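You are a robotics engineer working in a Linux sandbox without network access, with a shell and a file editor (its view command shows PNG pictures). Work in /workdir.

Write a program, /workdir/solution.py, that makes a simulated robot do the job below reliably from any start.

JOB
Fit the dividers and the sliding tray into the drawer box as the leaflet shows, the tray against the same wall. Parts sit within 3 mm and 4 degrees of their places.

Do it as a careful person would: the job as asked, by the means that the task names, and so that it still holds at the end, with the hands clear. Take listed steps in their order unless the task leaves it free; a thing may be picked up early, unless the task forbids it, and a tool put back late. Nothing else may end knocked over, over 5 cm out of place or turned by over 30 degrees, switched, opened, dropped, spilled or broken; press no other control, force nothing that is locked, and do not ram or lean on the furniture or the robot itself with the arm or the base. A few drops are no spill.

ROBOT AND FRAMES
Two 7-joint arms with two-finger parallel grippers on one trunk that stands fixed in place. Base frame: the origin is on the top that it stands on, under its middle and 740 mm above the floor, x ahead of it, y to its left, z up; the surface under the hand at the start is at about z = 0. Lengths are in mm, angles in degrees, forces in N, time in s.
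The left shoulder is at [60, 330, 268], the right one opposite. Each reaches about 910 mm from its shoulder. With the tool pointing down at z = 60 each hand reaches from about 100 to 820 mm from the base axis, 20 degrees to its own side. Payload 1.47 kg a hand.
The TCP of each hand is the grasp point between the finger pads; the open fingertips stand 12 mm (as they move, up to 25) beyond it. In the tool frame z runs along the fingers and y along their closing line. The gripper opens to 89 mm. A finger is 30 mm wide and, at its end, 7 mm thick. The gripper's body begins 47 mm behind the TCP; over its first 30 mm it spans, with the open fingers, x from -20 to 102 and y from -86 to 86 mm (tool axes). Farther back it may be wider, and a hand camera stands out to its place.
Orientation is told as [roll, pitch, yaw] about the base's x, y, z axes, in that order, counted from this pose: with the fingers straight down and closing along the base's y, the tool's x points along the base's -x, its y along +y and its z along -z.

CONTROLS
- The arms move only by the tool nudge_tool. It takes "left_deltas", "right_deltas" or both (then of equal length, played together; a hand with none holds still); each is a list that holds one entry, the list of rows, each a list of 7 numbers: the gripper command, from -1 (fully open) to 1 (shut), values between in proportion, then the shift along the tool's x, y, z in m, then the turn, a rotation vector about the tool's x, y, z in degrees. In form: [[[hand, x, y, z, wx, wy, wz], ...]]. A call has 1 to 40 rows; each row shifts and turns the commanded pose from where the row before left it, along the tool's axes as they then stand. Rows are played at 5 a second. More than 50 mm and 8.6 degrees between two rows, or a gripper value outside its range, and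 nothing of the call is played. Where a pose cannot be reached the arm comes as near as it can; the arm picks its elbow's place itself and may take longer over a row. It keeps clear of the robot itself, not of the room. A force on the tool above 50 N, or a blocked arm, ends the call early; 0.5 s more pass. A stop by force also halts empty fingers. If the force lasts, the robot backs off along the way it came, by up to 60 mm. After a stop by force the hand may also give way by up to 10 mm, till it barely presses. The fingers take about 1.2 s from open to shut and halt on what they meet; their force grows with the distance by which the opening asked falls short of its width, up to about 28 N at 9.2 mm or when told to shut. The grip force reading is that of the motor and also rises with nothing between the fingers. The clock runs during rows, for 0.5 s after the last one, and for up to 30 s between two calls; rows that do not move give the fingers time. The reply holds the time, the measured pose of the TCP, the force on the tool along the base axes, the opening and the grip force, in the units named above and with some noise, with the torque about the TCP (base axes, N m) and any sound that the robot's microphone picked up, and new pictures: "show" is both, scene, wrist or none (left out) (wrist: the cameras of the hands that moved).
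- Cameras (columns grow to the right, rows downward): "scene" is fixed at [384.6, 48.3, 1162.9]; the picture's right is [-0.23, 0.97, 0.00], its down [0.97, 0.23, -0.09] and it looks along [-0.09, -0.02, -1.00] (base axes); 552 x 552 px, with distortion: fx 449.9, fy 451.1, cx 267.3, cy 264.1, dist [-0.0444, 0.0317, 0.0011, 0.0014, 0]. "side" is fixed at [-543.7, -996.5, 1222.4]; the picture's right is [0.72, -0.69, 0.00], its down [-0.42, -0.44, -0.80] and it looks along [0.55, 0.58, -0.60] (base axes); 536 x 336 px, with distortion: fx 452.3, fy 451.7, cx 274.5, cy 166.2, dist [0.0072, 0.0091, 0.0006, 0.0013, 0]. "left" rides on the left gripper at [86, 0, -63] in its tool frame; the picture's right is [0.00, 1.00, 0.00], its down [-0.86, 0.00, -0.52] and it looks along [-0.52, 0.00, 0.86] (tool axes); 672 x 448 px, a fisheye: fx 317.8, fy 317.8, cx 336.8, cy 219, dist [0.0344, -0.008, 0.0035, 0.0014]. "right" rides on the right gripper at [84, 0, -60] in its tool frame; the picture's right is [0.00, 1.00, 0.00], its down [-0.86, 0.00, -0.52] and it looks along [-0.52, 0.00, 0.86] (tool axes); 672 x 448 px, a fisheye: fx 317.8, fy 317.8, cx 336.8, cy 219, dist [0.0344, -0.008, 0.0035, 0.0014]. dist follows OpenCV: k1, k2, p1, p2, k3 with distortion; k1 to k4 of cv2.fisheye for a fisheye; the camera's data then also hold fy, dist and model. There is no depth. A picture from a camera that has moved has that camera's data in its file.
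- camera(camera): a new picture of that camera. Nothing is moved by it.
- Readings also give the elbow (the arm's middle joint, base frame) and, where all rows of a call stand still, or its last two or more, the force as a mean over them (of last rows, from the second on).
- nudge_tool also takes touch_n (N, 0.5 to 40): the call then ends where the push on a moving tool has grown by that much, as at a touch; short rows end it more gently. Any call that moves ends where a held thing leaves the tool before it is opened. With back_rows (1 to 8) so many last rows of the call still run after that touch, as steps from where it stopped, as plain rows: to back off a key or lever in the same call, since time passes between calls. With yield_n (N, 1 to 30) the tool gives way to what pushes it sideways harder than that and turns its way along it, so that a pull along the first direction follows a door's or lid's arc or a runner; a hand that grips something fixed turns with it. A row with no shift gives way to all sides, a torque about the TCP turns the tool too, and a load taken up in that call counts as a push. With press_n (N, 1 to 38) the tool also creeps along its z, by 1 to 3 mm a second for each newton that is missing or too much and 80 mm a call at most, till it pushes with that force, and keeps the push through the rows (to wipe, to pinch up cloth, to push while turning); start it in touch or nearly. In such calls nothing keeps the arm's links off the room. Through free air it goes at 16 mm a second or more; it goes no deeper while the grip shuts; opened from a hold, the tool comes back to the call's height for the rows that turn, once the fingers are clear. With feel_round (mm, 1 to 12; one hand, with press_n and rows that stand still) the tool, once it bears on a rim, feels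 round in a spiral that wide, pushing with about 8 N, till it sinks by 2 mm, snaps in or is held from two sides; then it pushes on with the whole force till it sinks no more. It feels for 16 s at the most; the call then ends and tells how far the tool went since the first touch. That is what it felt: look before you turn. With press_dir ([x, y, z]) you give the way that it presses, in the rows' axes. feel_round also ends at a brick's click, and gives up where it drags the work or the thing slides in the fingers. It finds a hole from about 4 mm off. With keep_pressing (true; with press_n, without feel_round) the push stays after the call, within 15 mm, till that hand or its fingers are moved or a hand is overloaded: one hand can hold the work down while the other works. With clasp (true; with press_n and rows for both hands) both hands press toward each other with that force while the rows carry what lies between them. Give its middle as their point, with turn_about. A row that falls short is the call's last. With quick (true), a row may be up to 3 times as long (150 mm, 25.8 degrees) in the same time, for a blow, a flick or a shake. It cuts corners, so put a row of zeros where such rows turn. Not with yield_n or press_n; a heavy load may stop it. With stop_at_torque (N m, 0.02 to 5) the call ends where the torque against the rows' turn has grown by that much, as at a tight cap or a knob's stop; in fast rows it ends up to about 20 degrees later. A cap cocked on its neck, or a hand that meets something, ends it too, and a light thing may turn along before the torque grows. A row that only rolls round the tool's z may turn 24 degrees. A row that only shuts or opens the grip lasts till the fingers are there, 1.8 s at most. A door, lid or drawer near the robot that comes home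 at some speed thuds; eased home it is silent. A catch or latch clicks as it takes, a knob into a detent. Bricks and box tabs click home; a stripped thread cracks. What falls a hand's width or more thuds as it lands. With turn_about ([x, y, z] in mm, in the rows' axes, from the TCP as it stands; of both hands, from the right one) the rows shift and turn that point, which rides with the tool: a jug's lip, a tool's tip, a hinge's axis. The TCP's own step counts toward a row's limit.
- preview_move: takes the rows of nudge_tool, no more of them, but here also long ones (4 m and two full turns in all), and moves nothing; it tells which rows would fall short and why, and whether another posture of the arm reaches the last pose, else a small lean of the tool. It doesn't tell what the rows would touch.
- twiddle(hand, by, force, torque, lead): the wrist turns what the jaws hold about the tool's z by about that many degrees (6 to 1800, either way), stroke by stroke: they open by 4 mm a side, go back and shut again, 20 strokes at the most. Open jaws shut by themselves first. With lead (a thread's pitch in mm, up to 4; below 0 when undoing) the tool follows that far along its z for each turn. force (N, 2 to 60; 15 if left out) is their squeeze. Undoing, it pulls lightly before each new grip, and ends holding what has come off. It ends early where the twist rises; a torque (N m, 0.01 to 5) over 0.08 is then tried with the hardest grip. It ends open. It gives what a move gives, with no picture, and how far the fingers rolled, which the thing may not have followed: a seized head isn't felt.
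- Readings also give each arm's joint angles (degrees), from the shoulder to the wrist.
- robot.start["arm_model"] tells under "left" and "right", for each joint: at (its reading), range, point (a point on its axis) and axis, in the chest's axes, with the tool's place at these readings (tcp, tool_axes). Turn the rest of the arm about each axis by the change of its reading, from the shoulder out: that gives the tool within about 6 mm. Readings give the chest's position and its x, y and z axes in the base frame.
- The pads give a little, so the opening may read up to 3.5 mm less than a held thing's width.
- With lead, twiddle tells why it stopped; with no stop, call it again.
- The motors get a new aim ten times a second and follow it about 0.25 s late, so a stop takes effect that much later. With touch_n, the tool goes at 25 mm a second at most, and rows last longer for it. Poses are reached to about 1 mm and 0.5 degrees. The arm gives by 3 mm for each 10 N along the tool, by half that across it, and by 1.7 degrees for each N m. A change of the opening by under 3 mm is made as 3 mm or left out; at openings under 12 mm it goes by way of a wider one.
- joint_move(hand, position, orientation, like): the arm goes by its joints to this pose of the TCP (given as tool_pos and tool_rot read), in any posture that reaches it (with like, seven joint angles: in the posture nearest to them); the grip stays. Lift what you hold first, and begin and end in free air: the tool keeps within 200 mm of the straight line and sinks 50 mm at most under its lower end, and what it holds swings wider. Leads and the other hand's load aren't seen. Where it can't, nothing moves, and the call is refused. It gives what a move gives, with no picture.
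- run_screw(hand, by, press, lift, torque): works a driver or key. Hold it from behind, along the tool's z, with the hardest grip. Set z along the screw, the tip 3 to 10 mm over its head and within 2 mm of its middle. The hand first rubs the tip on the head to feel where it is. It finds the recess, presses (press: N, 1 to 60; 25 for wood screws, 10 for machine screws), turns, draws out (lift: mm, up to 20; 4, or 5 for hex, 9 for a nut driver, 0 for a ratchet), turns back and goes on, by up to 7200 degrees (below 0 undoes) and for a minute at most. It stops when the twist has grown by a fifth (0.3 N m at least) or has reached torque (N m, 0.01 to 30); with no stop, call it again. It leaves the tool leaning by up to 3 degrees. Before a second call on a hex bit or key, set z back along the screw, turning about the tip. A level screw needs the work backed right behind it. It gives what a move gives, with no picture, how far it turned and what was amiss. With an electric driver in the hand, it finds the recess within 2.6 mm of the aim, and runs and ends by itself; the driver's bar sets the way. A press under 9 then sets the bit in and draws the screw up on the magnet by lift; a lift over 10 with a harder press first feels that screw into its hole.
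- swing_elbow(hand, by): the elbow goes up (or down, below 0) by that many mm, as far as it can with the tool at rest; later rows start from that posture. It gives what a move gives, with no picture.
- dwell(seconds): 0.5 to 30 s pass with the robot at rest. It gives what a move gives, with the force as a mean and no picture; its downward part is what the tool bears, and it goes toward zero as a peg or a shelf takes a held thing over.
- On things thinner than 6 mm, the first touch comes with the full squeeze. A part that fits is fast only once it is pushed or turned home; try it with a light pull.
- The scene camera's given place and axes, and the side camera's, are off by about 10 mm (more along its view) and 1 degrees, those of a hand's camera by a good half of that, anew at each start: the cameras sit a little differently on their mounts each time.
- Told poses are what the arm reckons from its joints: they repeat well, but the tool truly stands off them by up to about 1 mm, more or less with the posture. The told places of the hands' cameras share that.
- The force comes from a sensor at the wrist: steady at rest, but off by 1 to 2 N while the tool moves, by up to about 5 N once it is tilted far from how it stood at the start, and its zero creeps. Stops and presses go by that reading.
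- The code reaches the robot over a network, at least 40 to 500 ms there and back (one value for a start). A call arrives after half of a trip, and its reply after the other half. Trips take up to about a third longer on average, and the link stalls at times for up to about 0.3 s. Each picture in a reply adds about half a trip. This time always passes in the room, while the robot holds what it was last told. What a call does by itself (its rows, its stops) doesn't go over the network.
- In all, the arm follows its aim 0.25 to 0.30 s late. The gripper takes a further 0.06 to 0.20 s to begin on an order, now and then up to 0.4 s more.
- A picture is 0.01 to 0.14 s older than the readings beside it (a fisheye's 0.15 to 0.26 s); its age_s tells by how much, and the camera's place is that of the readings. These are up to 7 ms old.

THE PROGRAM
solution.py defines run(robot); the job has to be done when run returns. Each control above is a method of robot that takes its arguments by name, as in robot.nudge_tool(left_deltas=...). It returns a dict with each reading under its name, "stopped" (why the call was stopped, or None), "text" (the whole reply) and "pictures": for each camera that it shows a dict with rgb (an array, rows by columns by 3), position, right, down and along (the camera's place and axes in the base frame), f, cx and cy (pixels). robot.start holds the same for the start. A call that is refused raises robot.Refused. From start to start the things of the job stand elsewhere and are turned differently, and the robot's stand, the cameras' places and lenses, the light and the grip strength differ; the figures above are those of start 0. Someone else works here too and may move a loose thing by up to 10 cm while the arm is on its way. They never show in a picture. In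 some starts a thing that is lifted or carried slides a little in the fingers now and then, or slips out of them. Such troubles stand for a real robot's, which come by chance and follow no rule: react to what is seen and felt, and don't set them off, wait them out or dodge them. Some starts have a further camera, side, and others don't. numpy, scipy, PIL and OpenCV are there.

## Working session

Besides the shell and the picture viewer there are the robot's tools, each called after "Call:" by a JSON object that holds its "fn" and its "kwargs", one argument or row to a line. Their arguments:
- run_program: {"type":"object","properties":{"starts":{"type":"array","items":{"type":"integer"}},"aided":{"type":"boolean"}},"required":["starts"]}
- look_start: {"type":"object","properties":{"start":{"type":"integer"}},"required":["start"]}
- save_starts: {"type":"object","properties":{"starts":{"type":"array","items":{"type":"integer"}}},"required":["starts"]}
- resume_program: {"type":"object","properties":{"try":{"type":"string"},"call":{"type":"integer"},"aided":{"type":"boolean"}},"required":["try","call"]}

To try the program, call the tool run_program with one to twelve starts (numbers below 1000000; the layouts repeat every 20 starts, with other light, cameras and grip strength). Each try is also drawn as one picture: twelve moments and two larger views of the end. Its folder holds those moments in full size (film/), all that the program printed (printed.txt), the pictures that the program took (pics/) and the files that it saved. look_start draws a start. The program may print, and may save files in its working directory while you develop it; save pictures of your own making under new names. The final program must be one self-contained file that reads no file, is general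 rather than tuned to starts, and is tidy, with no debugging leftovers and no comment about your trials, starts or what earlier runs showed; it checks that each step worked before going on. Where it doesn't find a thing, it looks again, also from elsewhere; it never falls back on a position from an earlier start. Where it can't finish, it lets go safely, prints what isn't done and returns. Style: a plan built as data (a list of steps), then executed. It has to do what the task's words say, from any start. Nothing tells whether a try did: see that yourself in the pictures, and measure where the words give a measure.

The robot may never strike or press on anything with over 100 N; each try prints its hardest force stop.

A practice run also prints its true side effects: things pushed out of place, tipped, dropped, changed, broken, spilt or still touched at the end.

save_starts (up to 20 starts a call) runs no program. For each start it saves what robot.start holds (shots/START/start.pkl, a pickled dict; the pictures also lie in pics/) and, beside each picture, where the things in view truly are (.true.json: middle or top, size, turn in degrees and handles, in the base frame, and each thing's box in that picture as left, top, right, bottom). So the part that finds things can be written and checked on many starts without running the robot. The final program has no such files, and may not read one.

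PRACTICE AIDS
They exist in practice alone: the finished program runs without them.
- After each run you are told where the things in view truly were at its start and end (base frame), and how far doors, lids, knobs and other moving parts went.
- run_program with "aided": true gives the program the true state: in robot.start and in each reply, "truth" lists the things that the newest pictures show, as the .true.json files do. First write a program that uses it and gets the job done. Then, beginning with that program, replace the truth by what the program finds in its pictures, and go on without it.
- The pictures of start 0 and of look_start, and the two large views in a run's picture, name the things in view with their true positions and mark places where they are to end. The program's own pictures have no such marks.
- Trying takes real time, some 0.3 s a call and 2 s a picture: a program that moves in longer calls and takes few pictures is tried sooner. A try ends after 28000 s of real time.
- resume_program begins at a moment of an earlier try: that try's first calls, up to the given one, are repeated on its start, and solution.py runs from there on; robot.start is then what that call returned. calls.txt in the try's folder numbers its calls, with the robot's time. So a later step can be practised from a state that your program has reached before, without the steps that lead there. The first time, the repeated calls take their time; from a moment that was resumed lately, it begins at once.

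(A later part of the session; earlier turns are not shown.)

```bash
cd /workdir && cat src/g_job*
```

```text
# ---------------------------------------------------------------- the job

RIM = BOARD_TOP + BOX_HEIGHT
CLEAR, HIGH = RIM + 90.0, RIM + 160.0
ASIDE = 490.0


def convincing(found, side=0.7, end=0.45):
    return found.side >= side and found.end >= end


class Job:
    def __init__(self, robot):
        self.left, self.right = Arm(robot, "left", 1), Arm(robot, "right", -1)
        self.hosts, self.busy, self.done = {}, self.left, []
        self.standing = []  # the parts last seen standing beside the box, with their poses
        self.stray = None  # where the present step's part was last, once it has left its stand
        self.may_be_home = True  # not so once its place was felt or seen to be empty

    # -- what is where

    def other(self, arm):
        return self.right if arm is self.left else self.left

    def above_box(self, x, y, z, yaw=180.0):
        return compose(self.hosts["box"], pose_of(x, y, z, yaw=yaw))

    def from_box(self, points):
        """How far points are out from the inside of the box's walls, as seen from above."""
        return (np.abs(to_local(self.hosts["box"], points)[..., :2]) - (BOX_DEPTH / 2, BOX_WIDTH / 2)).max(-1)

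    def seat(self, step):
        """The pose of a step's part when it is home."""
        floor = BOX_HEIGHT - BOX_FLOOR if step.host == "box" else TRAY.height - TRAY_FLOOR
        height = step.part.height + (LONG.height if step.part is TRAY else 0)
        return compose(self.hosts[step.host], pose_of(*step.place[:2], height - floor, yaw=step.place[2]))

    def world(self):
        """All that is known to be there, as bricks."""
        things = [(part, self.above_box(*place, yaw=0)) for part, place in FIXTURES] + self.standing
        things += [(step.part, self.hosts["tray"] if step.part is TRAY else self.seat(step)) for step in self.done]
        return [brick for part, pose in things for brick in bricks(part, pose)]

    # -- looking

    def use(self, arm):
        """Make room for an arm, and correct its camera's mount before its first work."""
        self.other(arm).park()
        self.busy = arm
        if "box" not in self.hosts:
            self.find_box(arm)
        if arm.eye is None:
            self.calibrate(arm)

    def find_box(self, arm):
        for x, y, z in ((440, 0, 320), (440, 130, 320), (440, -130, 320), (360, 0, 360), (500, 0, 360)):
            view = arm.look_from(pose_of(x, y, z, yaw=180), z)
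            found = locate([view], BOX_RIM, pose_of(x - 50, y, RIM), (140, 260), np.arange(-30, 31, 2),
                           (10, 10, 8, 1, 1, 2), np.arange(-24, 25, 6), cell=2.5, blur=2.5)[0]
            log("box seen", found)  #dev
            if convincing(found, 0.65, 0.65):
                self.hosts["box"] = pose_of(*found.pose[:2], RIM, yaw=found.pose[5])
                return
        raise Trouble("the drawer box was not found")

    def calibrate(self, arm):
        side, views, sightings = arm.side, [], []
        for x, y, z, yaw in ((45, -60, 130, 180), (45, 60, 130, 180), (45, 0, 55, 180), (0, -65 * side, 55, 180 - 90 * side),
                             (-35, -65 * side, 130, 180 - 90 * side), (0, 65 * side, 110, 180 + 90 * side)):
            z = max(z, 95 * (self.stray is not None))
            view = arm.look_from(self.above_box(x, y, z, yaw), RIM + z)
            found = locate([view], BOX_RIM, self.hosts["box"], (32, 32), self.hosts["box"][5] + np.arange(-3, 4),
                           (10, 10, 8, 1, 1, 2), np.arange(-24, 25, 6), cell=2.0, blur=2.0)[0]
            log("sighting", found)  #dev
            if convincing(found, 0.6, 0.6):
                views.append(view)
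                sightings.append(found.pose)
        found = fit(views, BOX_RIM, self.hosts["box"], (15, 15, 0.3, 0, 0, 5), (30, 5, 3, 2), sightings) if len(views) > 3 else None
        log("calibrated", found, arm.mount)  #dev
        if not found or not convincing(found, 0.7, 0.7):
            arm.mount[:] = 0
            del self.hosts["box"]
            raise Trouble("the box's rim was not seen well enough")
        self.hosts["box"] = at_height(found.pose, RIM)
        arm.eye, arm.pale_hue = to_local(arm.pose, view.place()), hue(views, BOX_RIM, found.pose)

    def sight_host(self, name, views):
        """Bring the pose of the box or of the tray in it up to date."""
        outline, pose = (BOX_RIM if name == "box" else TRAY_INSIDE), self.hosts[name]
        doubt = (6, 6, 1.5, 0, 0, 3)
        found = fit(views, outline, pose, doubt, (6, 4, 2))
        if not convincing(found, 0.55, 0.4):
            found = locate(views, outline, pose, (100, 100), pose[5] + np.arange(-20, 21), doubt, count=3)[0]
        log("host", name, found, found.pose - pose)  #dev
        if not convincing(found, 0.55, 0.4):
            raise Trouble(f"the {name} is not where it was")
        self.hosts[name] = at_height(found.pose, pose[2])

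    def standing_parts(self, arm, views, part):
        """The poses of the parts of a kind that stand upright on the board, the handiest first."""
        outline, poses = OUTLINES[part], []
        centre = at_height(self.above_box(0, 310 * arm.side, 0), BOARD_TOP + part.height)
        for found in locate(views, outline, centre, (130, 170), self.hosts["box"][5] + np.arange(-30, 31),
                            (6, 6, 6, 0, 0, 3), count=3 if part is TRAY else 8):
            right_wood = part is TRAY or (hue(views, outline, found.pose) / arm.pale_hue > 0.86) == (part is not CROSS)
            twin = any(abs(y) < 4 and abs(x) < part.length for x, y, _ in (to_local(pose, found.pose[:3]) for pose in poses))
            log("   ", part.name, found, right_wood, twin)  #dev
            free = self.from_box(found.pose[:3]) > BOX_WALL + 30 and abs(found.pose[2] - centre[2]) < 4
            if convincing(found, 0.85, 0.2) and right_wood and free and not twin:
                poses.append(at_height(found.pose, centre[2]))
        return sorted(poses, key=lambda pose: (-self.grip_depth(part, pose), abs(pose[1] - self.hosts["box"][1])))

    def find_standing(self, step):
        """The pose of a step's part on the board, if the busy arm finds it there."""
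        part = step.part
        arm, kinds = (self.left, (LONG, CROSS)) if part in (LONG, CROSS) else (self.right, (TRAY, SHORT))
        wanted = sum(later.part is part and later.action == "install" for later in PLAN[len(self.done):])
        self.use(arm)
        for x in (60, 0) if self.stray is None else (60,):
            views = [arm.look_from(self.above_box(x, y * arm.side, 170), RIM + 170) for y in (240, 360)]
            poses = self.standing_parts(arm, views, part)
            if len(poses) >= (1 if self.stray is None else wanted):
                self.standing = [(part, pose) for pose in poses[1:]]
                self.standing += [(kinds[1], pose) for pose in self.standing_parts(arm, views, kinds[1])] if part is kinds[0] else []
                return poses[0]

    def survey(self, centre, height):
        """Charts from all round a place, made with the arm that is there or else with the nearer one."""
        self.use(self.busy if centre[1] * self.busy.side > -130 else self.other(self.busy))
        arm, x, spread = self.busy, np.clip(centre[0], 300, 400), 0.3 * height
        arm.grip = -1.0
        views = [arm.look_from(pose_of(x + dx, centre[1] + dy, height, yaw=yaw), height) for dx, dy, yaw in (
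            (-40, -spread / 2, 90), (-10, 0, 180), (65, -spread, 180), (65, spread, 180), (30, spread / 2, 270))]
        return [Chart(view, centre, self.world()) for view in views]

    def find_stray(self, step):
        """The pose of a part that is out of its stand, near where it was last or else anywhere; None if
        it has come to rest in its place."""
        part, places = step.part, [self.above_box(0, y, 0) for y in (0, 230, -230, ASIDE - 40, 40 - ASIDE)]
        if self.stray is not None:
            places = [self.stray] + sorted(places, key=lambda place: abs(place[1] - self.stray[1]))
        for place in places:
            height = HIGH
            for enough in (0.33, 0.46):
                charts = self.survey(place, height)
                if self.may_be_home and stands_at(charts, part, self.seat(step)):
                    log("SEATED")  #dev
                    return None
                score, pose = find_loose(charts, part, self.world())
                log_loose(self, part, score, pose, enough)  #dev
                if score < enough:
                    break
                place, height = middle_of(part, pose), max(to_base(pose, block(part))[..., 2].max() + 110, CLEAR)
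            else:
                return pose
        raise Trouble(f"no {part.name} was found")

    # -- picking

    def grip_depth(self, part, *tops):
        """How deep the fingers can take a part without the knuckles meeting the box at any of these poses."""
        depth = 24.0 if part is TRAY else 22.0
        for pose in tops if part is not TRAY else ():
            into_wall = self.from_box(to_base(pose, [(0, y, 0) for y in range(-66, 67, 3)]))
            if np.any((into_wall > 0) & (into_wall < BOX_WALL)):
                depth = min(depth, pose[2] + fingertip(0) + KNUCKLES - RIM)
        return depth

    def pick(self, arm, step, pose):
        """Take a part from its stand."""
        part, pose = step.part, pose_of(*pose[:5], 180 + fold(pose[5], 180))
        line = top_grip(part, 0, 1, fingertip(0), 0)
        thickness = TRAY_SIDE if part is TRAY else part.width
        depth = self.grip_depth(part, pose, self.seat(step))
        arm.grip = 1 - 2 * (thickness + (14 if depth > 15 else 8)) / FULL_GAP
        view = arm.look_from(compose(pose, line + pose_of(8 - part.length / 2 - arm.eye[0], -arm.eye[1], 55)), CLEAR)
        found = fit([view], OUTLINES[part], pose, (6, 6, 1.5 if part is TRAY else 0, 0, 0, 3))
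        log("close", found, found.pose - pose)  #dev
        if not convincing(found, 0.7, 0.3):
            raise Trouble(f"the {part.name} is no longer where it was")
        pose = at_height(found.pose, pose[2])
        above = compose(pose, line + pose_of(z=fingertip(thickness) + 7))
        if not arm.settle(above, 1.5, 1.0) or arm.shift(above[2] - 7 - depth - arm.pose[2], stride=5, touch=4):
            raise Trouble(f"the fingers did not get down round the {part.name}")
        arm.jaws(0, look=True)
        held = fit([arm.view()], OUTLINES[part], pose, (0, 4, 0, 0, 0, 2))
        log("held", held, held.pose - pose, relative(arm.pose, held.pose))  #dev
        if abs(arm.gap - thickness) > 2 or held.side < 0.5:
            arm.release(arm.gap + 10)
            raise Trouble(f"the grip on the {part.name} is not right")
        arm.hold = relative(arm.pose, held.pose)
        arm.shift(25, stride=8, rest=0)

    def choose_grip(self, step, pose, failed):
        """A grip that has room on a part at this pose, and is not like one that failed."""
        part, world = step.part, self.world()
        pose = self.busy.easiest(compose(pose, pose_of(yaw=yaw)) for yaw in (0, 180))
        for grip in grips(part, pose, self.grip_depth(part, self.seat(step))):
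            if any(np.linalg.norm(grip.hand[:3] - hand[:3]) < 20 for hand in failed):
                continue
            if self.busy.reaches(grip.hand) and has_room(way_in(grip.hand), grip.opening, world + bricks(part, pose)):
                return grip

    def take(self, arm, grip):
        """Close on a part by a grip, and tell whether it is held."""
        start, advance = way_in(grip.hand)[2], fingertip(grip.thickness) - fingertip(grip.opening)
        arm.grip = 1 - 2 * grip.opening / FULL_GAP
        arm.travel(start + pose_of(z=40), HIGH, rest=0)
        if arm.move(start, stride=8, touch=5) or not arm.settle(start, 1.0, 1.0):
            return False
        if arm.move(grip.hand, stride=4, touch=3.5):
            arm.move(compose(arm.aim, pose_of(z=advance + 1)))
        if to_local(grip.hand, arm.pose[:3])[2] < grip.spare:
            arm.jaws(0)
            log("taken", grip.side, relative(grip.hand, arm.pose), arm.gap)  #dev
            if abs(arm.gap - grip.thickness + 1) < 3:
                x, _, z = to_local(grip.hand, arm.pose[:3])
                arm.hold = grip.hold - pose_of(x, 0, z)
                if not arm.shift(50, stride=5, touch=9):
                    return True
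            arm.release(grip.opening)
        arm.move(compose(arm.aim, pose_of(z=45)), stride=10, rest=0)
        return False

    def hand_over(self, giver, part):
        """Pass a part that is held by its edges or upside down to the other hand, which takes its top."""
        taker, second = self.other(giver), second_grip(part, giver.hold)

        def hands(meeting):
            return compose(meeting, inverse(giver.hold)), compose(meeting, second)

        def ease(meeting):
            return min(axes(hand[3:])[:, 2] @ (0, arm.side, 0.7) for arm, hand in zip((giver, taker), hands(meeting)))

        giving, taking = hands(max((pose_of(360, 0, 330, roll, 0, yaw) for roll in (-90, -45, 45, 90) for yaw in (0, 180)), key=ease))
        giver.travel(giving, giving[2], stride=30)
        taking = compose(compose(giver.pose, giver.hold), second)
        taker.grip = 1 - 2 * 30 / FULL_GAP
        taker.travel(compose(taking, pose_of(z=130)), taking[2], rest=0)
        taker.move(compose(taking, pose_of(z=35)), stride=20)
        met = taker.move(taking, stride=5, touch=5)
        taker.jaws(0)
        log("handed", relative(taking, taker.pose), met, taker.gap)  #dev
        held = 3.5 < taker.gap < 10
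        if held:
            taker.hold, self.busy = inverse(second), taker
        leaving = giver if held else taker
        leaving.release(leaving.gap + 20)
        leaving.move(compose(leaving.aim, pose_of(z=110)), stride=20, rest=0)
        leaving.park()
        if not held:
            raise Trouble(f"the other hand did not get the {part.name}")

    def set_down(self, arm, part):
        """Put the held part on the bare table beside the board, pressing it level, and let go."""
        roll = 90 * np.round(np.arctan2(*axes(arm.hold[3:])[2, 1:]) / np.pi * 2)
        lying = pose_of(z=(part.width / 2 if abs(roll) == 90 else part.height * (roll == 0)) - RIM, roll=roll)
        hands = [compose(compose(self.above_box(x, (ASIDE + part.width / 4) * arm.side, 0, yaw), lying), inverse(arm.hold))
                 for x in (-25, -60) for yaw in (0, 180)]
        hand = max(hands, key=lambda hand: has_room([hand + pose_of(z=10)], 6, self.world()) - abs(arm.twist(hand)) / 200)
        self.other(arm).park()
        arm.travel(hand + pose_of(z=70), HIGH, stride=30, rest=0)
        for touch in (7, 3):
            arm.move(hand - pose_of(z=30), stride=5, touch=touch)
            log("set down", arm.pose - hand)  #dev
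        arm.shift(2.5)
        arm.release(arm.gap + 14)
        self.stray = arm.pose.copy()
        arm.move(compose(arm.aim, pose_of(z=40)), stride=10, rest=0)

    def drag(self, arm, step, pose):
        """Press on a part that lies too close to other things for a grip, and slide it to where there is room."""
        world = self.world()
        hands = [hand for hand in presses(step.part, pose) if arm.reaches(hand) and has_room(way_in(hand), 0, world)]
        for shifts in slides(step.part, pose, world):
            hand = next((hand for hand in hands if arm.reaches(hand + shifts[1])
                         and has_room(np.linspace(hand, hand + shifts[0], 5), 0, world)
                         and has_room(np.linspace(hand + shifts[0], hand + shifts[1], 5), 0, world)), None)
            if hand is not None and self.choose_grip(step, pose + shifts[1], []):
                break
        else:
            raise Trouble(f"there is no room to get hold of the {step.part.name}")
        log("DRAG", hand, shifts)  #dev
        arm.grip = 1.0
        arm.travel(hand + pose_of(z=70), HIGH, rest=0)
        if not arm.move(hand + pose_of(z=10), stride=8, touch=5) and arm.shift(-30, stride=3, touch=4):
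            for leg in (shifts[0], shifts[1] - shifts[0]):
                if np.linalg.norm(leg) > 1:
                    arm.move(arm.aim + 1.1 * leg, stride=3, press=8, via=[arm.aim] * 4)
        self.stray = arm.pose.copy()

    def recover(self, step):
        """Get a plain hold on a part that is out of its stand; one that lies awry is first stood on the
        table. Tell whether it is held, rather than found at its place."""
        part, failed = step.part, []
        for _ in range(ATTEMPTS):
            pose = self.find_stray(step)
            if pose is None:
                return False
            self.stray, grip = pose, self.choose_grip(step, pose, failed)
            log("grip", grip)  #dev
            if grip is None and self.from_box(pose[:3]) > 0 and part in dict(self.standing):
                self.stray = None
                raise Trouble(f"the loose {part.name} has to wait till the others are out of its way")
            if grip is None:
                self.drag(self.busy, step, pose)
                failed = []
            elif not self.take(self.busy, grip):
                failed.append(grip.hand)
            elif grip.plain:
                return True
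            else:
                if grip.side != "top":
                    self.hand_over(self.busy, part)
                self.set_down(self.busy, part)
                failed = []
        raise Trouble(f"the {part.name} could not be got hold of")

    # -- fitting

    def hand_for(self, arm, step, bottom):
        """The hand's pose that has the held part over its place, with its lower edge at a height."""
        seat = at_height(self.seat(step), bottom + step.part.height)
        return arm.easiest(compose(seat + pose_of(yaw=yaw), inverse(arm.hold)) for yaw in (0, 180))

    def look_ahead(self, arm, step):
        """Carry the held part over its place and see from there how its host stands."""
        hand = self.hand_for(arm, step, RIM + 30)
        over_wall = compose(hand, pose_of(9 - step.part.length / 2 - arm.eye[0]))
        view = arm.look_from(over_wall, over_wall[2], stride=30)
        self.sight_host(step.host, [view.hide(step.part, compose(arm.pose, arm.hold))])

    def bears(self, arm, part, idle):
        """Whether the held part rests on something, rather than rubs, going by the wrist's readings."""
        force, torque = (np.array([arm.force, arm.torque]) - idle) @ axes(arm.pose[3:])
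        torque -= np.cross(to_base(arm.hold, -part.height * UP) / 1000, force)
        rubbing = np.hypot(*force[:2])
        log("probe", force, torque)  #dev
        return force[2] > 0.9 + 0.5 * rubbing or abs(torque[1]) > 0.11 + rubbing * part.length / 4500

    def enter(self, arm, step):
        """Let the held part down past the rim in small steps; where it bears on the rim, rub it in."""
        part = step.part
        for _ in range(OFFERS):
            self.look_ahead(arm, step)
            goal = self.hand_for(arm, step, self.hosts[step.host][2])
            goal[:3] -= axes(self.hosts["box"][3:])[:, 1] * 5 * (part is TRAY)
            if not arm.settle(goal + pose_of(z=18), 0.7, 0.9, part.length / 2, rounds=3):
                raise Trouble(f"the place of the {part.name} is out of reach")
            log("offer", relative(goal + pose_of(z=18), arm.pose))  #dev
            idle, rim, calm = np.array([arm.force, arm.torque]), goal[2], 0
            arm.move(goal + pose_of(z=0.5), stride=4, rest=0, touch=part.touch)
            goal[2] = arm.aim[2]
            while calm < 3 or goal[2] > rim - 11:
                goal[2] -= 1.6 if calm < 2 or goal[2] > rim - 5 else 4
                arm.move(goal, rest=3)
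                calm += 1
                for across in (2.2, 3.4):
                    if self.bears(arm, part, idle):
                        log("STIR", across, arm.pose[2] - rim)  #dev
                        arm.stir(part.stir, across)
                        goal, calm = at_height(arm.aim, goal[2]), 0
                if not calm and (self.bears(arm, part, idle) or goal[2] < rim - 17):
                    log("SNAG", part.name, step.place)  #dev
                    break
            else:
                return
            if goal[2] < rim - 5:
                break
        raise Trouble(f"the {part.name} would not go in")

    def sink(self, arm, step):
        """Lower the held part till it stands, pushing harder only where it stops on the way."""
        home, pushes = self.seat(step)[2] - arm.hold[2], [4, 6, 9, 12]
        for _ in range(12):
            before = arm.pose[2]
            arm.move(at_height(arm.aim, home - 3), stride=4, touch=pushes[0])
            log("sunk", arm.pose[2] - home)  #dev
            if arm.pose[2] > before - 1.5:
                pushes.pop(0)
            if arm.pose[2] < home + 1.5 or not pushes:
                break
            if arm.pose[2] > home + 19:
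                arm.shift(-1.6, rest=0)
                arm.stir(2.0, 2.0)
        if arm.pose[2] > home + 19:
            raise Trouble(f"the {step.part.name} does not go down")

    def slide_tray(self, arm, tray):
        """With a hold on the tray, which stands at this pose, square it and bring it up to the wall."""
        seat, grip = at_height(self.seat(TRAY_STEP), tray[2]), relative(tray, arm.pose)
        seat[5] = tray[5] + fold(seat[5] - tray[5], 180)
        wall = pose_of(*axes(self.hosts["box"][3:])[:, 1])
        goal = at_height(compose(seat, grip), arm.aim[2] + 1)
        met = arm.move(goal - 1.5 * wall, stride=2, touch=3) or arm.move(goal + 5 * wall, stride=1, touch=3)
        log("slid", arm.pose - goal, met)  #dev

    def lay_in(self, arm, step):
        """Bring the held part down to its place and let go of it."""
        self.enter(arm, step)
        self.sink(arm, step)
        held = compose(arm.pose, arm.hold)
        if step.part is TRAY:
            self.slide_tray(arm, held)
            arm.shift(-3, stride=1, touch=3)
        elif step.part is SHORT:
            across = pose_of(*step.place[:2], yaw=step.place[2])
            across[5] += 180 * (abs(fold(held[5] - self.seat(step)[5])) > 90)
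            self.slide_tray(arm, compose(held, inverse(across)))
        arm.release(20 if step.part is TRAY else 14)

    def press_home(self, arm, step):
        """Press on a divider's top with the shut fingers, and feel that it is there and down."""
        home = self.seat(step)[2] + fingertip(0)
        if np.linalg.norm((arm.aim - self.seat(step))[:2]) > 10 or arm.aim[2] > home + 40:
            arm.travel(arm.easiest(self.seat(step) + pose_of(z=45, yaw=yaw) for yaw in (0, 180)), CLEAR)
        arm.move(at_height(arm.aim, max(arm.aim[2] + 28, home + 8)), rest=0)
        arm.jaws(0)
        if arm.gap > 2.5:
            arm.release(14)
            return False
        touched = arm.move(at_height(arm.aim, home - 6), stride=3, touch=4 if step.part is SHORT else 7)
        log("pressed", arm.pose[2] - home, touched)  #dev
        return touched and abs(arm.pose[2] - home) < 2.5

    def tray_miss(self, arm):
        """Look from two places how far the tray is from where it belongs."""
        views = [arm.look_from(self.above_box(45, y, 105), RIM + 105) for y in (40, 130)]
        self.sight_host("box", views)
        self.hosts["tray"] = self.seat(TRAY_STEP)
        self.sight_host("tray", views)
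        miss = relative(self.seat(TRAY_STEP), self.hosts["tray"])
        log("TRAY", miss)  #dev
        return np.hypot(*miss[:2]) + abs(miss[5])

    # -- the plan's actions

    def install(self, step):
        pose = self.find_standing(step)
        if pose is not None:
            self.pick(self.busy, step, pose)
        if pose is not None or self.recover(step):
            self.may_be_home = True
            self.lay_in(self.busy, step)
        self.stray = self.seat(step)
        self.may_be_home = self.tray_miss(self.busy) < 20 if step.part is TRAY else self.press_home(self.busy, step)
        if not self.may_be_home:
            log("BAD", step.part.name, step.place)  #dev
            raise Trouble(f"the {step.part.name} is not down in its place")

    def align(self, step):
        """Make sure that the tray stands against its wall; if not, slide it there by its middle divider."""
        arm = self.busy
        if self.tray_miss(arm) < 1.8:
            return
        grip = compose(self.hosts["tray"], top_grip(SHORT, 0, 0, 15, 180 - 90 * arm.side))
        arm.grip = 1 - 2 * 20 / FULL_GAP
        arm.travel(grip + pose_of(z=25), CLEAR)
        if arm.shift(-25, stride=5, touch=4):
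            raise Trouble("the fingers landed on something at the tray")
        arm.jaws(0)
        self.slide_tray(arm, self.hosts["tray"])
        arm.release(16)
        if self.tray_miss(arm) > 1.8:
            raise Trouble("the tray is not yet against its wall")

    def attempt(self, action, *details):
        """Run an action, and tell whether it went through."""
        try:
            action(*details)
            return True
        except Trouble as trouble:
            print("Trouble:", trouble)
            log("TROUBLE", str(trouble))  #dev
            if isinstance(trouble, Dropped):
                self.stray = self.busy.pose.copy()
            return False

    def free_hand(self, arm, part):
        """Put down a part that is being carried, and let go of anything else where it stands."""
        if arm.hold is not None:
            self.set_down(arm, part)
        elif arm.grip == 1 and arm.gap > 2.5:
            arm.release(arm.gap + 10)

    def do(self, step):
        """Carry out a step of the plan, trying again after a trouble, and tell whether it is done."""
        log("=== step", len(self.done), step)  #dev
        for _ in range(ATTEMPTS):
            if self.busy.hold is None and self.attempt(getattr(self, step.action), step):
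                self.done.append(step)
                self.stray = None
                return True
            self.attempt(self.free_hand, self.busy, step.part)
        return False


def run(robot):
    job = Job(robot)
    for number, step in enumerate(PLAN):
        if not job.do(step):
            print("Not done:", "; ".join(f"{later.action} {later.part.name}" for later in PLAN[number:]))
            break
    else:
        print("Done: each part was felt or seen to be in its place.")
    for arm in (job.busy, job.other(job.busy)):
        job.attempt(arm.park)
    log_end(job)  #dev
```

```bash
cd /workdir && cat src/c_vision.py && cat src/z_dev.py && cat build.py exp.py && cat h1.py h4.py sv.py
```

```text
# ---------------------------------------------------------------- vision

MOUNT_DOUBT = np.array([6.0, 6.0, 10.0, 0.6, 0.6, 0.6])
Fit = namedtuple("Fit", "pose side end")


def fingertip(gap):
    """How far the fingertips stand beyond the TCP."""
    return 25.0 - 13.0 * (gap / 89.0) ** 2


class View:
    """A hand camera's picture; mount is the shared correction of that camera's told place."""

    def __init__(self, picture, mount, hand, gap):
        self.picture, self.mount = picture, mount
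        u, _, vt = np.linalg.svd(np.stack([picture[k] for k in ("right", "down", "along")], 1))
        self.told_axes, self.told_place = u @ vt, np.array(picture["position"], float)
        self.rgb = gaussian_filter(picture["rgb"].astype(np.float32), (0.6, 0.6, 0))
        tone = np.maximum(picture["rgb"] @ np.float32([0.9, 0.2, -0.3]), 0)
        self.light = gaussian_filter(tone ** 3, 0.6)  # edges are blurred evenly in light, not in tone
        self.tone = np.cbrt(self.light)
        self.clear = self._clear_of_hand(hand, gap)

    def _clear_of_hand(self, hand, gap):
        rows, columns = self.tone.shape
        clear = np.zeros((rows, columns), np.uint8)
        cv2.circle(clear, (round(self.picture["cx"]), round(self.picture["cy"])), 335, 1, -1)
        tip = -fingertip(gap) - 1
        profile = [(-1, tip), (10, tip), (17, -8), (22, 18), (-1, 44), (40 - gap / 4, 44)]
        for s in (1, -1):
            finger = np.array([(x, s * (gap / 2 + y), z) for y, z in profile for x in (-18, 18)])
            hull = cv2.convexHull(self.project(to_base(hand, finger)).astype(np.int32))
            cv2.fillConvexPoly(clear, hull, 0)
        clear[rows - 45:] = 0
        clear = cv2.erode(clear, np.ones((9, 9), np.uint8))
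        clear[:3] = clear[:, :3] = clear[:, -3:] = 0
        return clear

    def hide(self, part, pose):
        """Leave out what a part at this pose covers."""
        slices = self.project(to_base(pose, block(part, 2.0))).astype(np.int32)
        for pair in zip(slices, slices[1:]):
            cv2.fillConvexPoly(self.clear, cv2.convexHull(np.concatenate(pair)), 0)
        return self

    def place(self):
        return self.told_place + self.told_axes @ self.mount[:3]

    def project(self, points):
        local = (points - self.place()) @ (self.told_axes @ turn(self.mount[3:]))
        radius = np.maximum(np.hypot(local[..., 0], local[..., 1]), 1e-9)
        angle = np.arctan2(radius, local[..., 2])
        scale = angle * np.polyval([*self.picture["dist"][::-1], 1.0], angle ** 2) / radius
        focal, middle = ([self.picture[k] for k in pair] for pair in (("f", "fy"), ("cx", "cy")))
        return local[..., :2] * scale[..., None] * focal + middle

    def shows(self, pixels):
        top = np.array(self.clear.shape[::-1]) - 1
        index = np.clip(np.round(pixels), 0, top).astype(int)
        return self.clear[index[..., 1], index[..., 0]] > 0

    def colours(self, points):
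        pixels = self.project(points)
        index = np.round(pixels[self.shows(pixels)]).astype(int)
        return self.rgb[index[:, 1], index[:, 0]]

    def find_edges(self, outline, pose, reach):
        """Per outline point: the best dark-to-bright step within reach (px), its normal, and
        whether the point is in view and a step was found."""
        pixels = self.project(to_base(pose, outline.points))
        along = self.project(to_base(pose, outline.points + outline.along)) - pixels
        along /= np.linalg.norm(along, axis=1, keepdims=True)
        normal = along[:, ::-1] * [-1, 1]
        bright = self.project(to_base(pose, outline.points + outline.bright)) - pixels
        normal *= np.sign((normal * bright).sum(1, keepdims=True))
        steps = np.arange(-reach - 1, reach + 1.01, 0.25)
        probe = pixels[:, None] + steps[:, None] * normal[:, None]
        light = sum(map_coordinates(self.light, (probe + k * along[:, None]).T[::-1], order=1, mode="nearest").T
                    for k in (-1, 0, 1)) / 3
        tone, each = np.cbrt(light), np.arange(len(pixels))
        contrast, slope = tone[:, 4:] - tone[:, :-4], light[:, 4:] - light[:, :-4]
        close = np.abs(np.arange(slope.shape[1]) - contrast.argmax(1)[:, None] - 2) <= 4
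        peak = np.where(close, slope, -np.inf).argmax(1)
        inner = np.clip(peak, 2, slope.shape[1] - 3)
        before, top, after = (slope[each, inner + k] for k in (-2, 0, 2))
        offset = steps[inner + 2] + np.clip((before - after) / np.minimum(before - 2 * top + after, -1e-6) / 4, -0.5, 0.5)
        seen = self.shows(pixels)
        found = seen & (peak == inner) & (contrast[each, inner] > 1.5 + 0.012 * tone[each, inner])
        return pixels + offset[:, None] * normal, normal, seen, found


def misses(view, outline, pose, edges):
    target, normal, _, found = edges
    return ((view.project(to_base(pose, outline.points[found])) - target[found]) * normal[found]).sum(1)


def agreement(views, outline, pose, within=1.0):
    """The share of the side points and of the end points in view that lie on a real edge."""
    seen, hit = [], []
    for view in views:
        edges = view.find_edges(outline, pose, 3)
        near = edges[3].copy()
        near[edges[3]] = np.abs(misses(view, outline, pose, edges)) < within
        seen.append(edges[2])
        hit.append(near)
    seen, hit = np.sum(seen, 0), np.sum(hit, 0)
    return [hit[outline.names == name].sum() / max(seen[outline.names == name].sum(), 2) for name in ("side", "end")]


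def hue(views, outline, pose):
    """Green over red on the top that an outline bounds: lower for dark wood than for pale wood."""
    colours = np.concatenate([view.colours(to_base(pose, outline.points + 3 * outline.bright)) for view in views])
    return np.median((colours[:, 1] + 1) / (colours[:, 0] + 1)) if len(colours) else np.nan


def fit(views, outline, pose, doubt=(9, 9, 0, 0, 0, 5), reaches=(8, 5, 3, 2), sightings=None):
    """Lay an outline on the edges in the views; the pose may change about as much as its doubt allows.
    With sightings (the pose as each view alone tells it) the camera's mount is corrected as well."""
    mount = views[0].mount
    values, prior = np.concatenate([pose, mount]), np.concatenate([pose, np.zeros(6)])
    doubt = np.concatenate([doubt, MOUNT_DOUBT * bool(sightings)])
    free = np.flatnonzero(doubt)

    def residuals(trial):
        mount[:] = trial[6:]
        return np.concatenate([misses(view, outline, trial[:6], e) for view, e in zip(views, edges)])

    for reach in reaches:
        if sightings:
            edges = [view.find_edges(outline, seen, 2) for view, seen in zip(views, sightings)]
        else:
            edges = [view.find_edges(outline, values[:6], reach) for view in views]
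        slopes = np.stack([(residuals(values + 0.01 * np.eye(12)[i]) - residuals(values)) / 0.01 for i in free], 1)
        for scale in np.geomspace(reach, max(0.3, reach / 8), 6):
            miss = residuals(values)
            weighted = slopes.T / (scale ** 2 + miss ** 2) / 8
            values[free] -= np.linalg.solve(weighted @ slopes + np.diag(doubt[free] ** -2.0),
                                            weighted @ miss + (values - prior)[free] / doubt[free] ** 2)
        mount[:], sightings = values[6:], None
    return Fit(values[:6], *agreement(views, outline, values[:6]))


def search(views, outline, centre, reach, yaws, count=1, cell=1.5, blur=1.0):
    """The best level poses of an outline at the height of centre, within reach (x, y) of it."""
    margin = int(np.linalg.norm(outline.points, axis=1).max() / cell) + 2
    xs, ys = (centre[k] + cell * np.arange(-int(reach[k] / cell) - margin, int(reach[k] / cell) + margin + 1) for k in (0, 1))
    grid = np.stack(np.broadcast_arrays(xs[:, None], ys[None], centre[2]), -1)
    field, cover = 0.0, 0.0
    for view in views:
        pixels = view.project(grid).astype(np.float32)
        flat = np.log(cv2.remap(view.tone, pixels[..., 0], pixels[..., 1], cv2.INTER_LINEAR) + 25)
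        slope = np.stack(np.gradient(gaussian_filter(flat, blur / cell), cell), -1)
        shown = view.shows(pixels)[..., None]
        field = field + shown * slope / (np.linalg.norm(slope, axis=-1, keepdims=True) + 0.06 / blur)
        cover = cover + shown
    field = (field / np.maximum(cover, 1)).astype(np.float32)
    weights = sum(share * (outline.names == name) / (outline.names == name).sum() for name, share in (("side", 0.7), ("end", 0.3)))
    best, best_yaw = -1.0, 0.0
    for yaw in yaws:
        rot = axes([0, 0, yaw])
        cells = np.round(outline.points @ rot.T / cell).astype(int) + margin
        template = np.zeros((2 * margin + 1, 2 * margin + 1, 2), np.float32)
        np.add.at(template, (cells[:, 0], cells[:, 1]), (outline.bright @ rot.T)[:, :2] * weights[:, None])
        score = cv2.matchTemplate(field, template, cv2.TM_CCORR)
        best, best_yaw = np.maximum(best, score), np.where(score > best, yaw, best_yaw)
    poses = []
    for _ in range(count):
        i, j = np.unravel_index(best.argmax(), best.shape)
        poses.append(np.array([xs[i + margin], ys[j + margin], centre[2], 0.0, 0.0, best_yaw[i, j]]))
        local = np.abs(to_local(poses[-1], grid[margin:-margin, margin:-margin]))
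        best[(local[..., 0] < margin * cell / 2) & (local[..., 1] < 5)] = -1
    return poses


def locate(views, outline, centre, reach, yaws, doubt, rises=(0,), count=1, cell=1.5, blur=1.5):
    """Fits that start from the best places of a search at some heights, the most convincing first."""
    fits = [fit(views, outline, pose, doubt) for rise in rises
            for pose in search(views, outline, centre[:3] + rise * UP, reach, yaws, count, cell, blur)]
    return sorted(fits, key=lambda f: -(f.side + f.end / 2))



np.set_printoptions(precision=2, suppress=True, linewidth=200)
_LOG = open("log.txt", "w")
_BRIEF = []
def _fmt(a):
    if isinstance(a, Fit): return "%s %.2f %.2f" % (a.pose, a.side, a.end)
    if isinstance(a, float): return "%.2f" % a
    return str(a)
def log(*a, sep=" "):
    print(*map(_fmt, a), sep=sep, file=_LOG, flush=True)
    if a[0] in ("BAD",): _BRIEF.append(" ".join(map(_fmt, a)))
def log_move(arm, goal, stop):
    heard = [l for l in arm.reply["text"].split("\n") if "heard" in l]
    pics = "PIC" if arm.reply.get("pictures") else ""
    if arm.reply.get("pictures") and arm.hold is not None:
        for t in arm.reply.get("truth", []):
            if "divider" in t["name"] or "tray" in t["name"] or "box" in t["name"]:
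                if np.linalg.norm(np.array(t["centre"])[:2] - arm.pose[:2]) < 70 and t["centre"][2] > 105:
                    log("TRUE held", t["name"], to_local(arm.pose, t["centre"]), "hold", arm.hold, t["yaw"], t["tilt"])
                elif "box" in t["name"] or "sliding" in t["name"]:
                    log("TRUE host", t["name"], t["centre"], t["yaw"])
    log("  .", arm.name[0], goal, "err", arm.pose - goal, "f", arm.force, arm.torque, "gap", arm.gap, "t", arm.reply["clock"], pics, (stop or "")[:90], *heard)
def log_loose(job, part, score, pose, enough):
    T = [t for t in job.busy.reply.get("truth", []) if t["name"] == part.name]
    word = "LOOSE" if enough > 0.4 else "loose"
    if pose is not None and T:
        m = middle_of(part, pose); t = min(T, key=lambda t: np.linalg.norm(m - t["centre"]))
        log(word, float(score), pose, "lean", lean(pose), "err", m - t["centre"], t["yaw"], t["tilt"])
    elif pose is not None: log(word, float(score), pose, "lean", lean(pose))
    else: log(word, float(score), pose)
def log_end(job):
    print("\n".join(_BRIEF)); print("clock", job.busy.reply["clock"])
class Butterfingers:
    """Practice only: lets go of the held part after so many rows."""
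    def __init__(self, robot):
        self.robot, self.start, self.Refused, self.fuse = robot, robot.start, robot.Refused, None
        self.rng = np.random.default_rng(int(robot.start["pictures"]["scene"]["rgb"].astype(np.int64).sum()) + SALT)
    def __getattr__(self, name):
        return getattr(self.robot, name)
    def nudge_tool(self, **kw):
        key = [k for k in kw if k.endswith("deltas")][0]
        rows = kw[key][0]
        if self.fuse is None or self.fuse >= len(rows) or rows[0][0] < 0.99:
            if self.fuse is not None and rows[0][0] > 0.99: self.fuse -= len(rows)
            return self.robot.nudge_tool(**kw)
        rows = [list(r) for r in rows[:self.fuse + 4]]
        for r in rows[self.fuse:]: r[0] = 0.65
        self.fuse = None
        self.robot.nudge_tool(**{key: [rows + [[0.65] + [0.0] * 6] * 2]})
        reply = self.robot.nudge_tool(**{key: [[[1.0] + [0.0] * 6] * 2]})
        reply["stopped"] = "left the tool (practice)"
        return reply
SALT = 0
import sys,glob
final='final' in sys.argv
out=''
for f in sorted(glob.glob('/workdir/src/[a-y]_*.py'))+([] if final else ['/workdir/src/z_dev.py']):
    out+=''.join(l for l in open(f) if not (final and l.rstrip().endswith('#dev')))
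open('/workdir/solution.py','w').write(out.rstrip()+'\n')
compile(out,'solution.py','exec'); print(len(out.split('\n')),'lines')
import sys,glob
src=''.join(open(f).read() for f in sorted(glob.glob('/workdir/src/*.py')))
open('/workdir/solution.py','w').write(src+open(sys.argv[1]).read())
import glob,re,sys,numpy as np
np.set_printoptions(precision=1,suppress=True,linewidth=200)
def vecs(l): return [np.array(v.split(),float) for v in re.findall(r'\[([-\d. e+]*)\]',l)]
for d in sorted(sum([glob.glob(f'runs/{n}_start*') for n in sys.argv[1:]],[])):
    out=d[5:]; step=None; hold=None; pr=None; done=False
    for l in open(d+'/log.txt'):
        if l.startswith('=== step'): step=int(l.split()[2]); done=False
        elif l.startswith('held'): hold=vecs(l)[-1]
        elif l.startswith('probe'): pr=vecs(l)[0]
        elif l.startswith('sunk') and not done and step<6:
            done=True; out+=' | %4.1f:%4.1f,%4.1f'%(hold[1],pr[0],pr[1])
    print(out)
from sv import *
import sys
from multiprocessing import Pool
cv2.setNumThreads(1)
def work(d):
    pics=[p for p in sorted(glob.glob(d+'/pics/*.png')) if '/000_' not in p]; k=0; recs=[]; cal=None; helds=[]; tb=None
    for l in open(d+'/log.txt'):
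        w=l.split()
        if l.startswith('  .') and ' PIC' in l:
            v=vecs(l); last=(pics[k],v[0]+v[1],float(w[w.index('gap')+1])); k+=1
        elif l.startswith('sighting') and cal is None: recs.append((last,vecs(l)[0]))
        elif l.startswith('calibrated') and cal is None: cal=vecs(l)[0]
        elif l.startswith('close'): close=vecs(l)[0]
        elif l.startswith('held') and len(helds)<2: helds.append((last,close))
    out=[]
    for tied in (0,1):
        mount=np.zeros(6); lens=to_local(recs[0][0][1],lib.load(recs[0][0][0])['position'])
        def view(r):
            p=dict(lib.load(r[0]))
            if tied: p['position']=to_base(r[1],lens)
            return View(p,mount,r[1],r[2])
        views=[view(r) for r,_ in recs]
        s=[fit([v],BOX_RIM,p,(10,10,8,1,1,2)).pose for v,(_,p) in zip(views,recs)]
        f=fit(views,BOX_RIM,cal,(15,15,0.3,0,0,5),(30,5,3,2),s)
        hs=[relative(r[1],fit([view(r)],OUTLINES[LONG],c,(0,4,0,0,0,2)).pose)[1] for r,c in helds]
        out.append([f.pose[0]-381,fold(f.pose[1]-24,50),f.side,np.mean(hs)])
    print(d[5:],np.array(out[0]),np.array(out[1]),flush=True)
    return out
if __name__=='__main__':
    with Pool(2) as p: R=np.array(p.map(work,sorted(glob.glob('runs/02[24]_start*')),1))
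    print('mean',R.mean(0)); print('sd',R.std(0))
"""surveys out of a run's log"""
import re,glob,numpy as np,lib
exec(''.join(open(f).read() for f in sorted(glob.glob('/workdir/src/[a-g]_*.py'))))
np.set_printoptions(precision=2,suppress=True,linewidth=200)
def vecs(l): return [np.array(v.split(),float) for v in re.findall(r'\[([-\d. e+]*)\]',l)]
def surveys(d):
    pics=[p for p in sorted(glob.glob(d+'/pics/*.png')) if '/000_' not in p]; k=0; last=[]; mount={}; hosts={}; arm=None
    for l in open(d+'/log.txt'):
        w=l.split()
        if l.startswith('  .'):
            arm=w[1]
            if ' PIC' in l:
                v=vecs(l); last.append((pics[k],v[0]+v[1],float(w[w.index('gap')+1]),arm)); k+=1
        elif l.startswith('=== step'): step=int(w[2])
        elif l.startswith('calibrated'): v=vecs(l); hosts['box']=v[0]; mount[arm]=v[1]
        elif l.startswith('host'): hosts[w[1]]=vecs(l)[0]
        elif w and w[0].lower()=='loose':
            yield dict(name=d.split('start')[1],step=step,hosts=dict(hosts),line=l,pics=last[-5:],mount=mount[arm])
def views_of(s): return [View(lib.load(p),s['mount'],h,g) for p,h,g,_ in s['pics']]
def job_of(s):
    j=Job.__new__(Job); j.hosts=s['hosts']; j.done=PLAN[:s['step']]; j.standing=[]; j.stray=None; return j
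```

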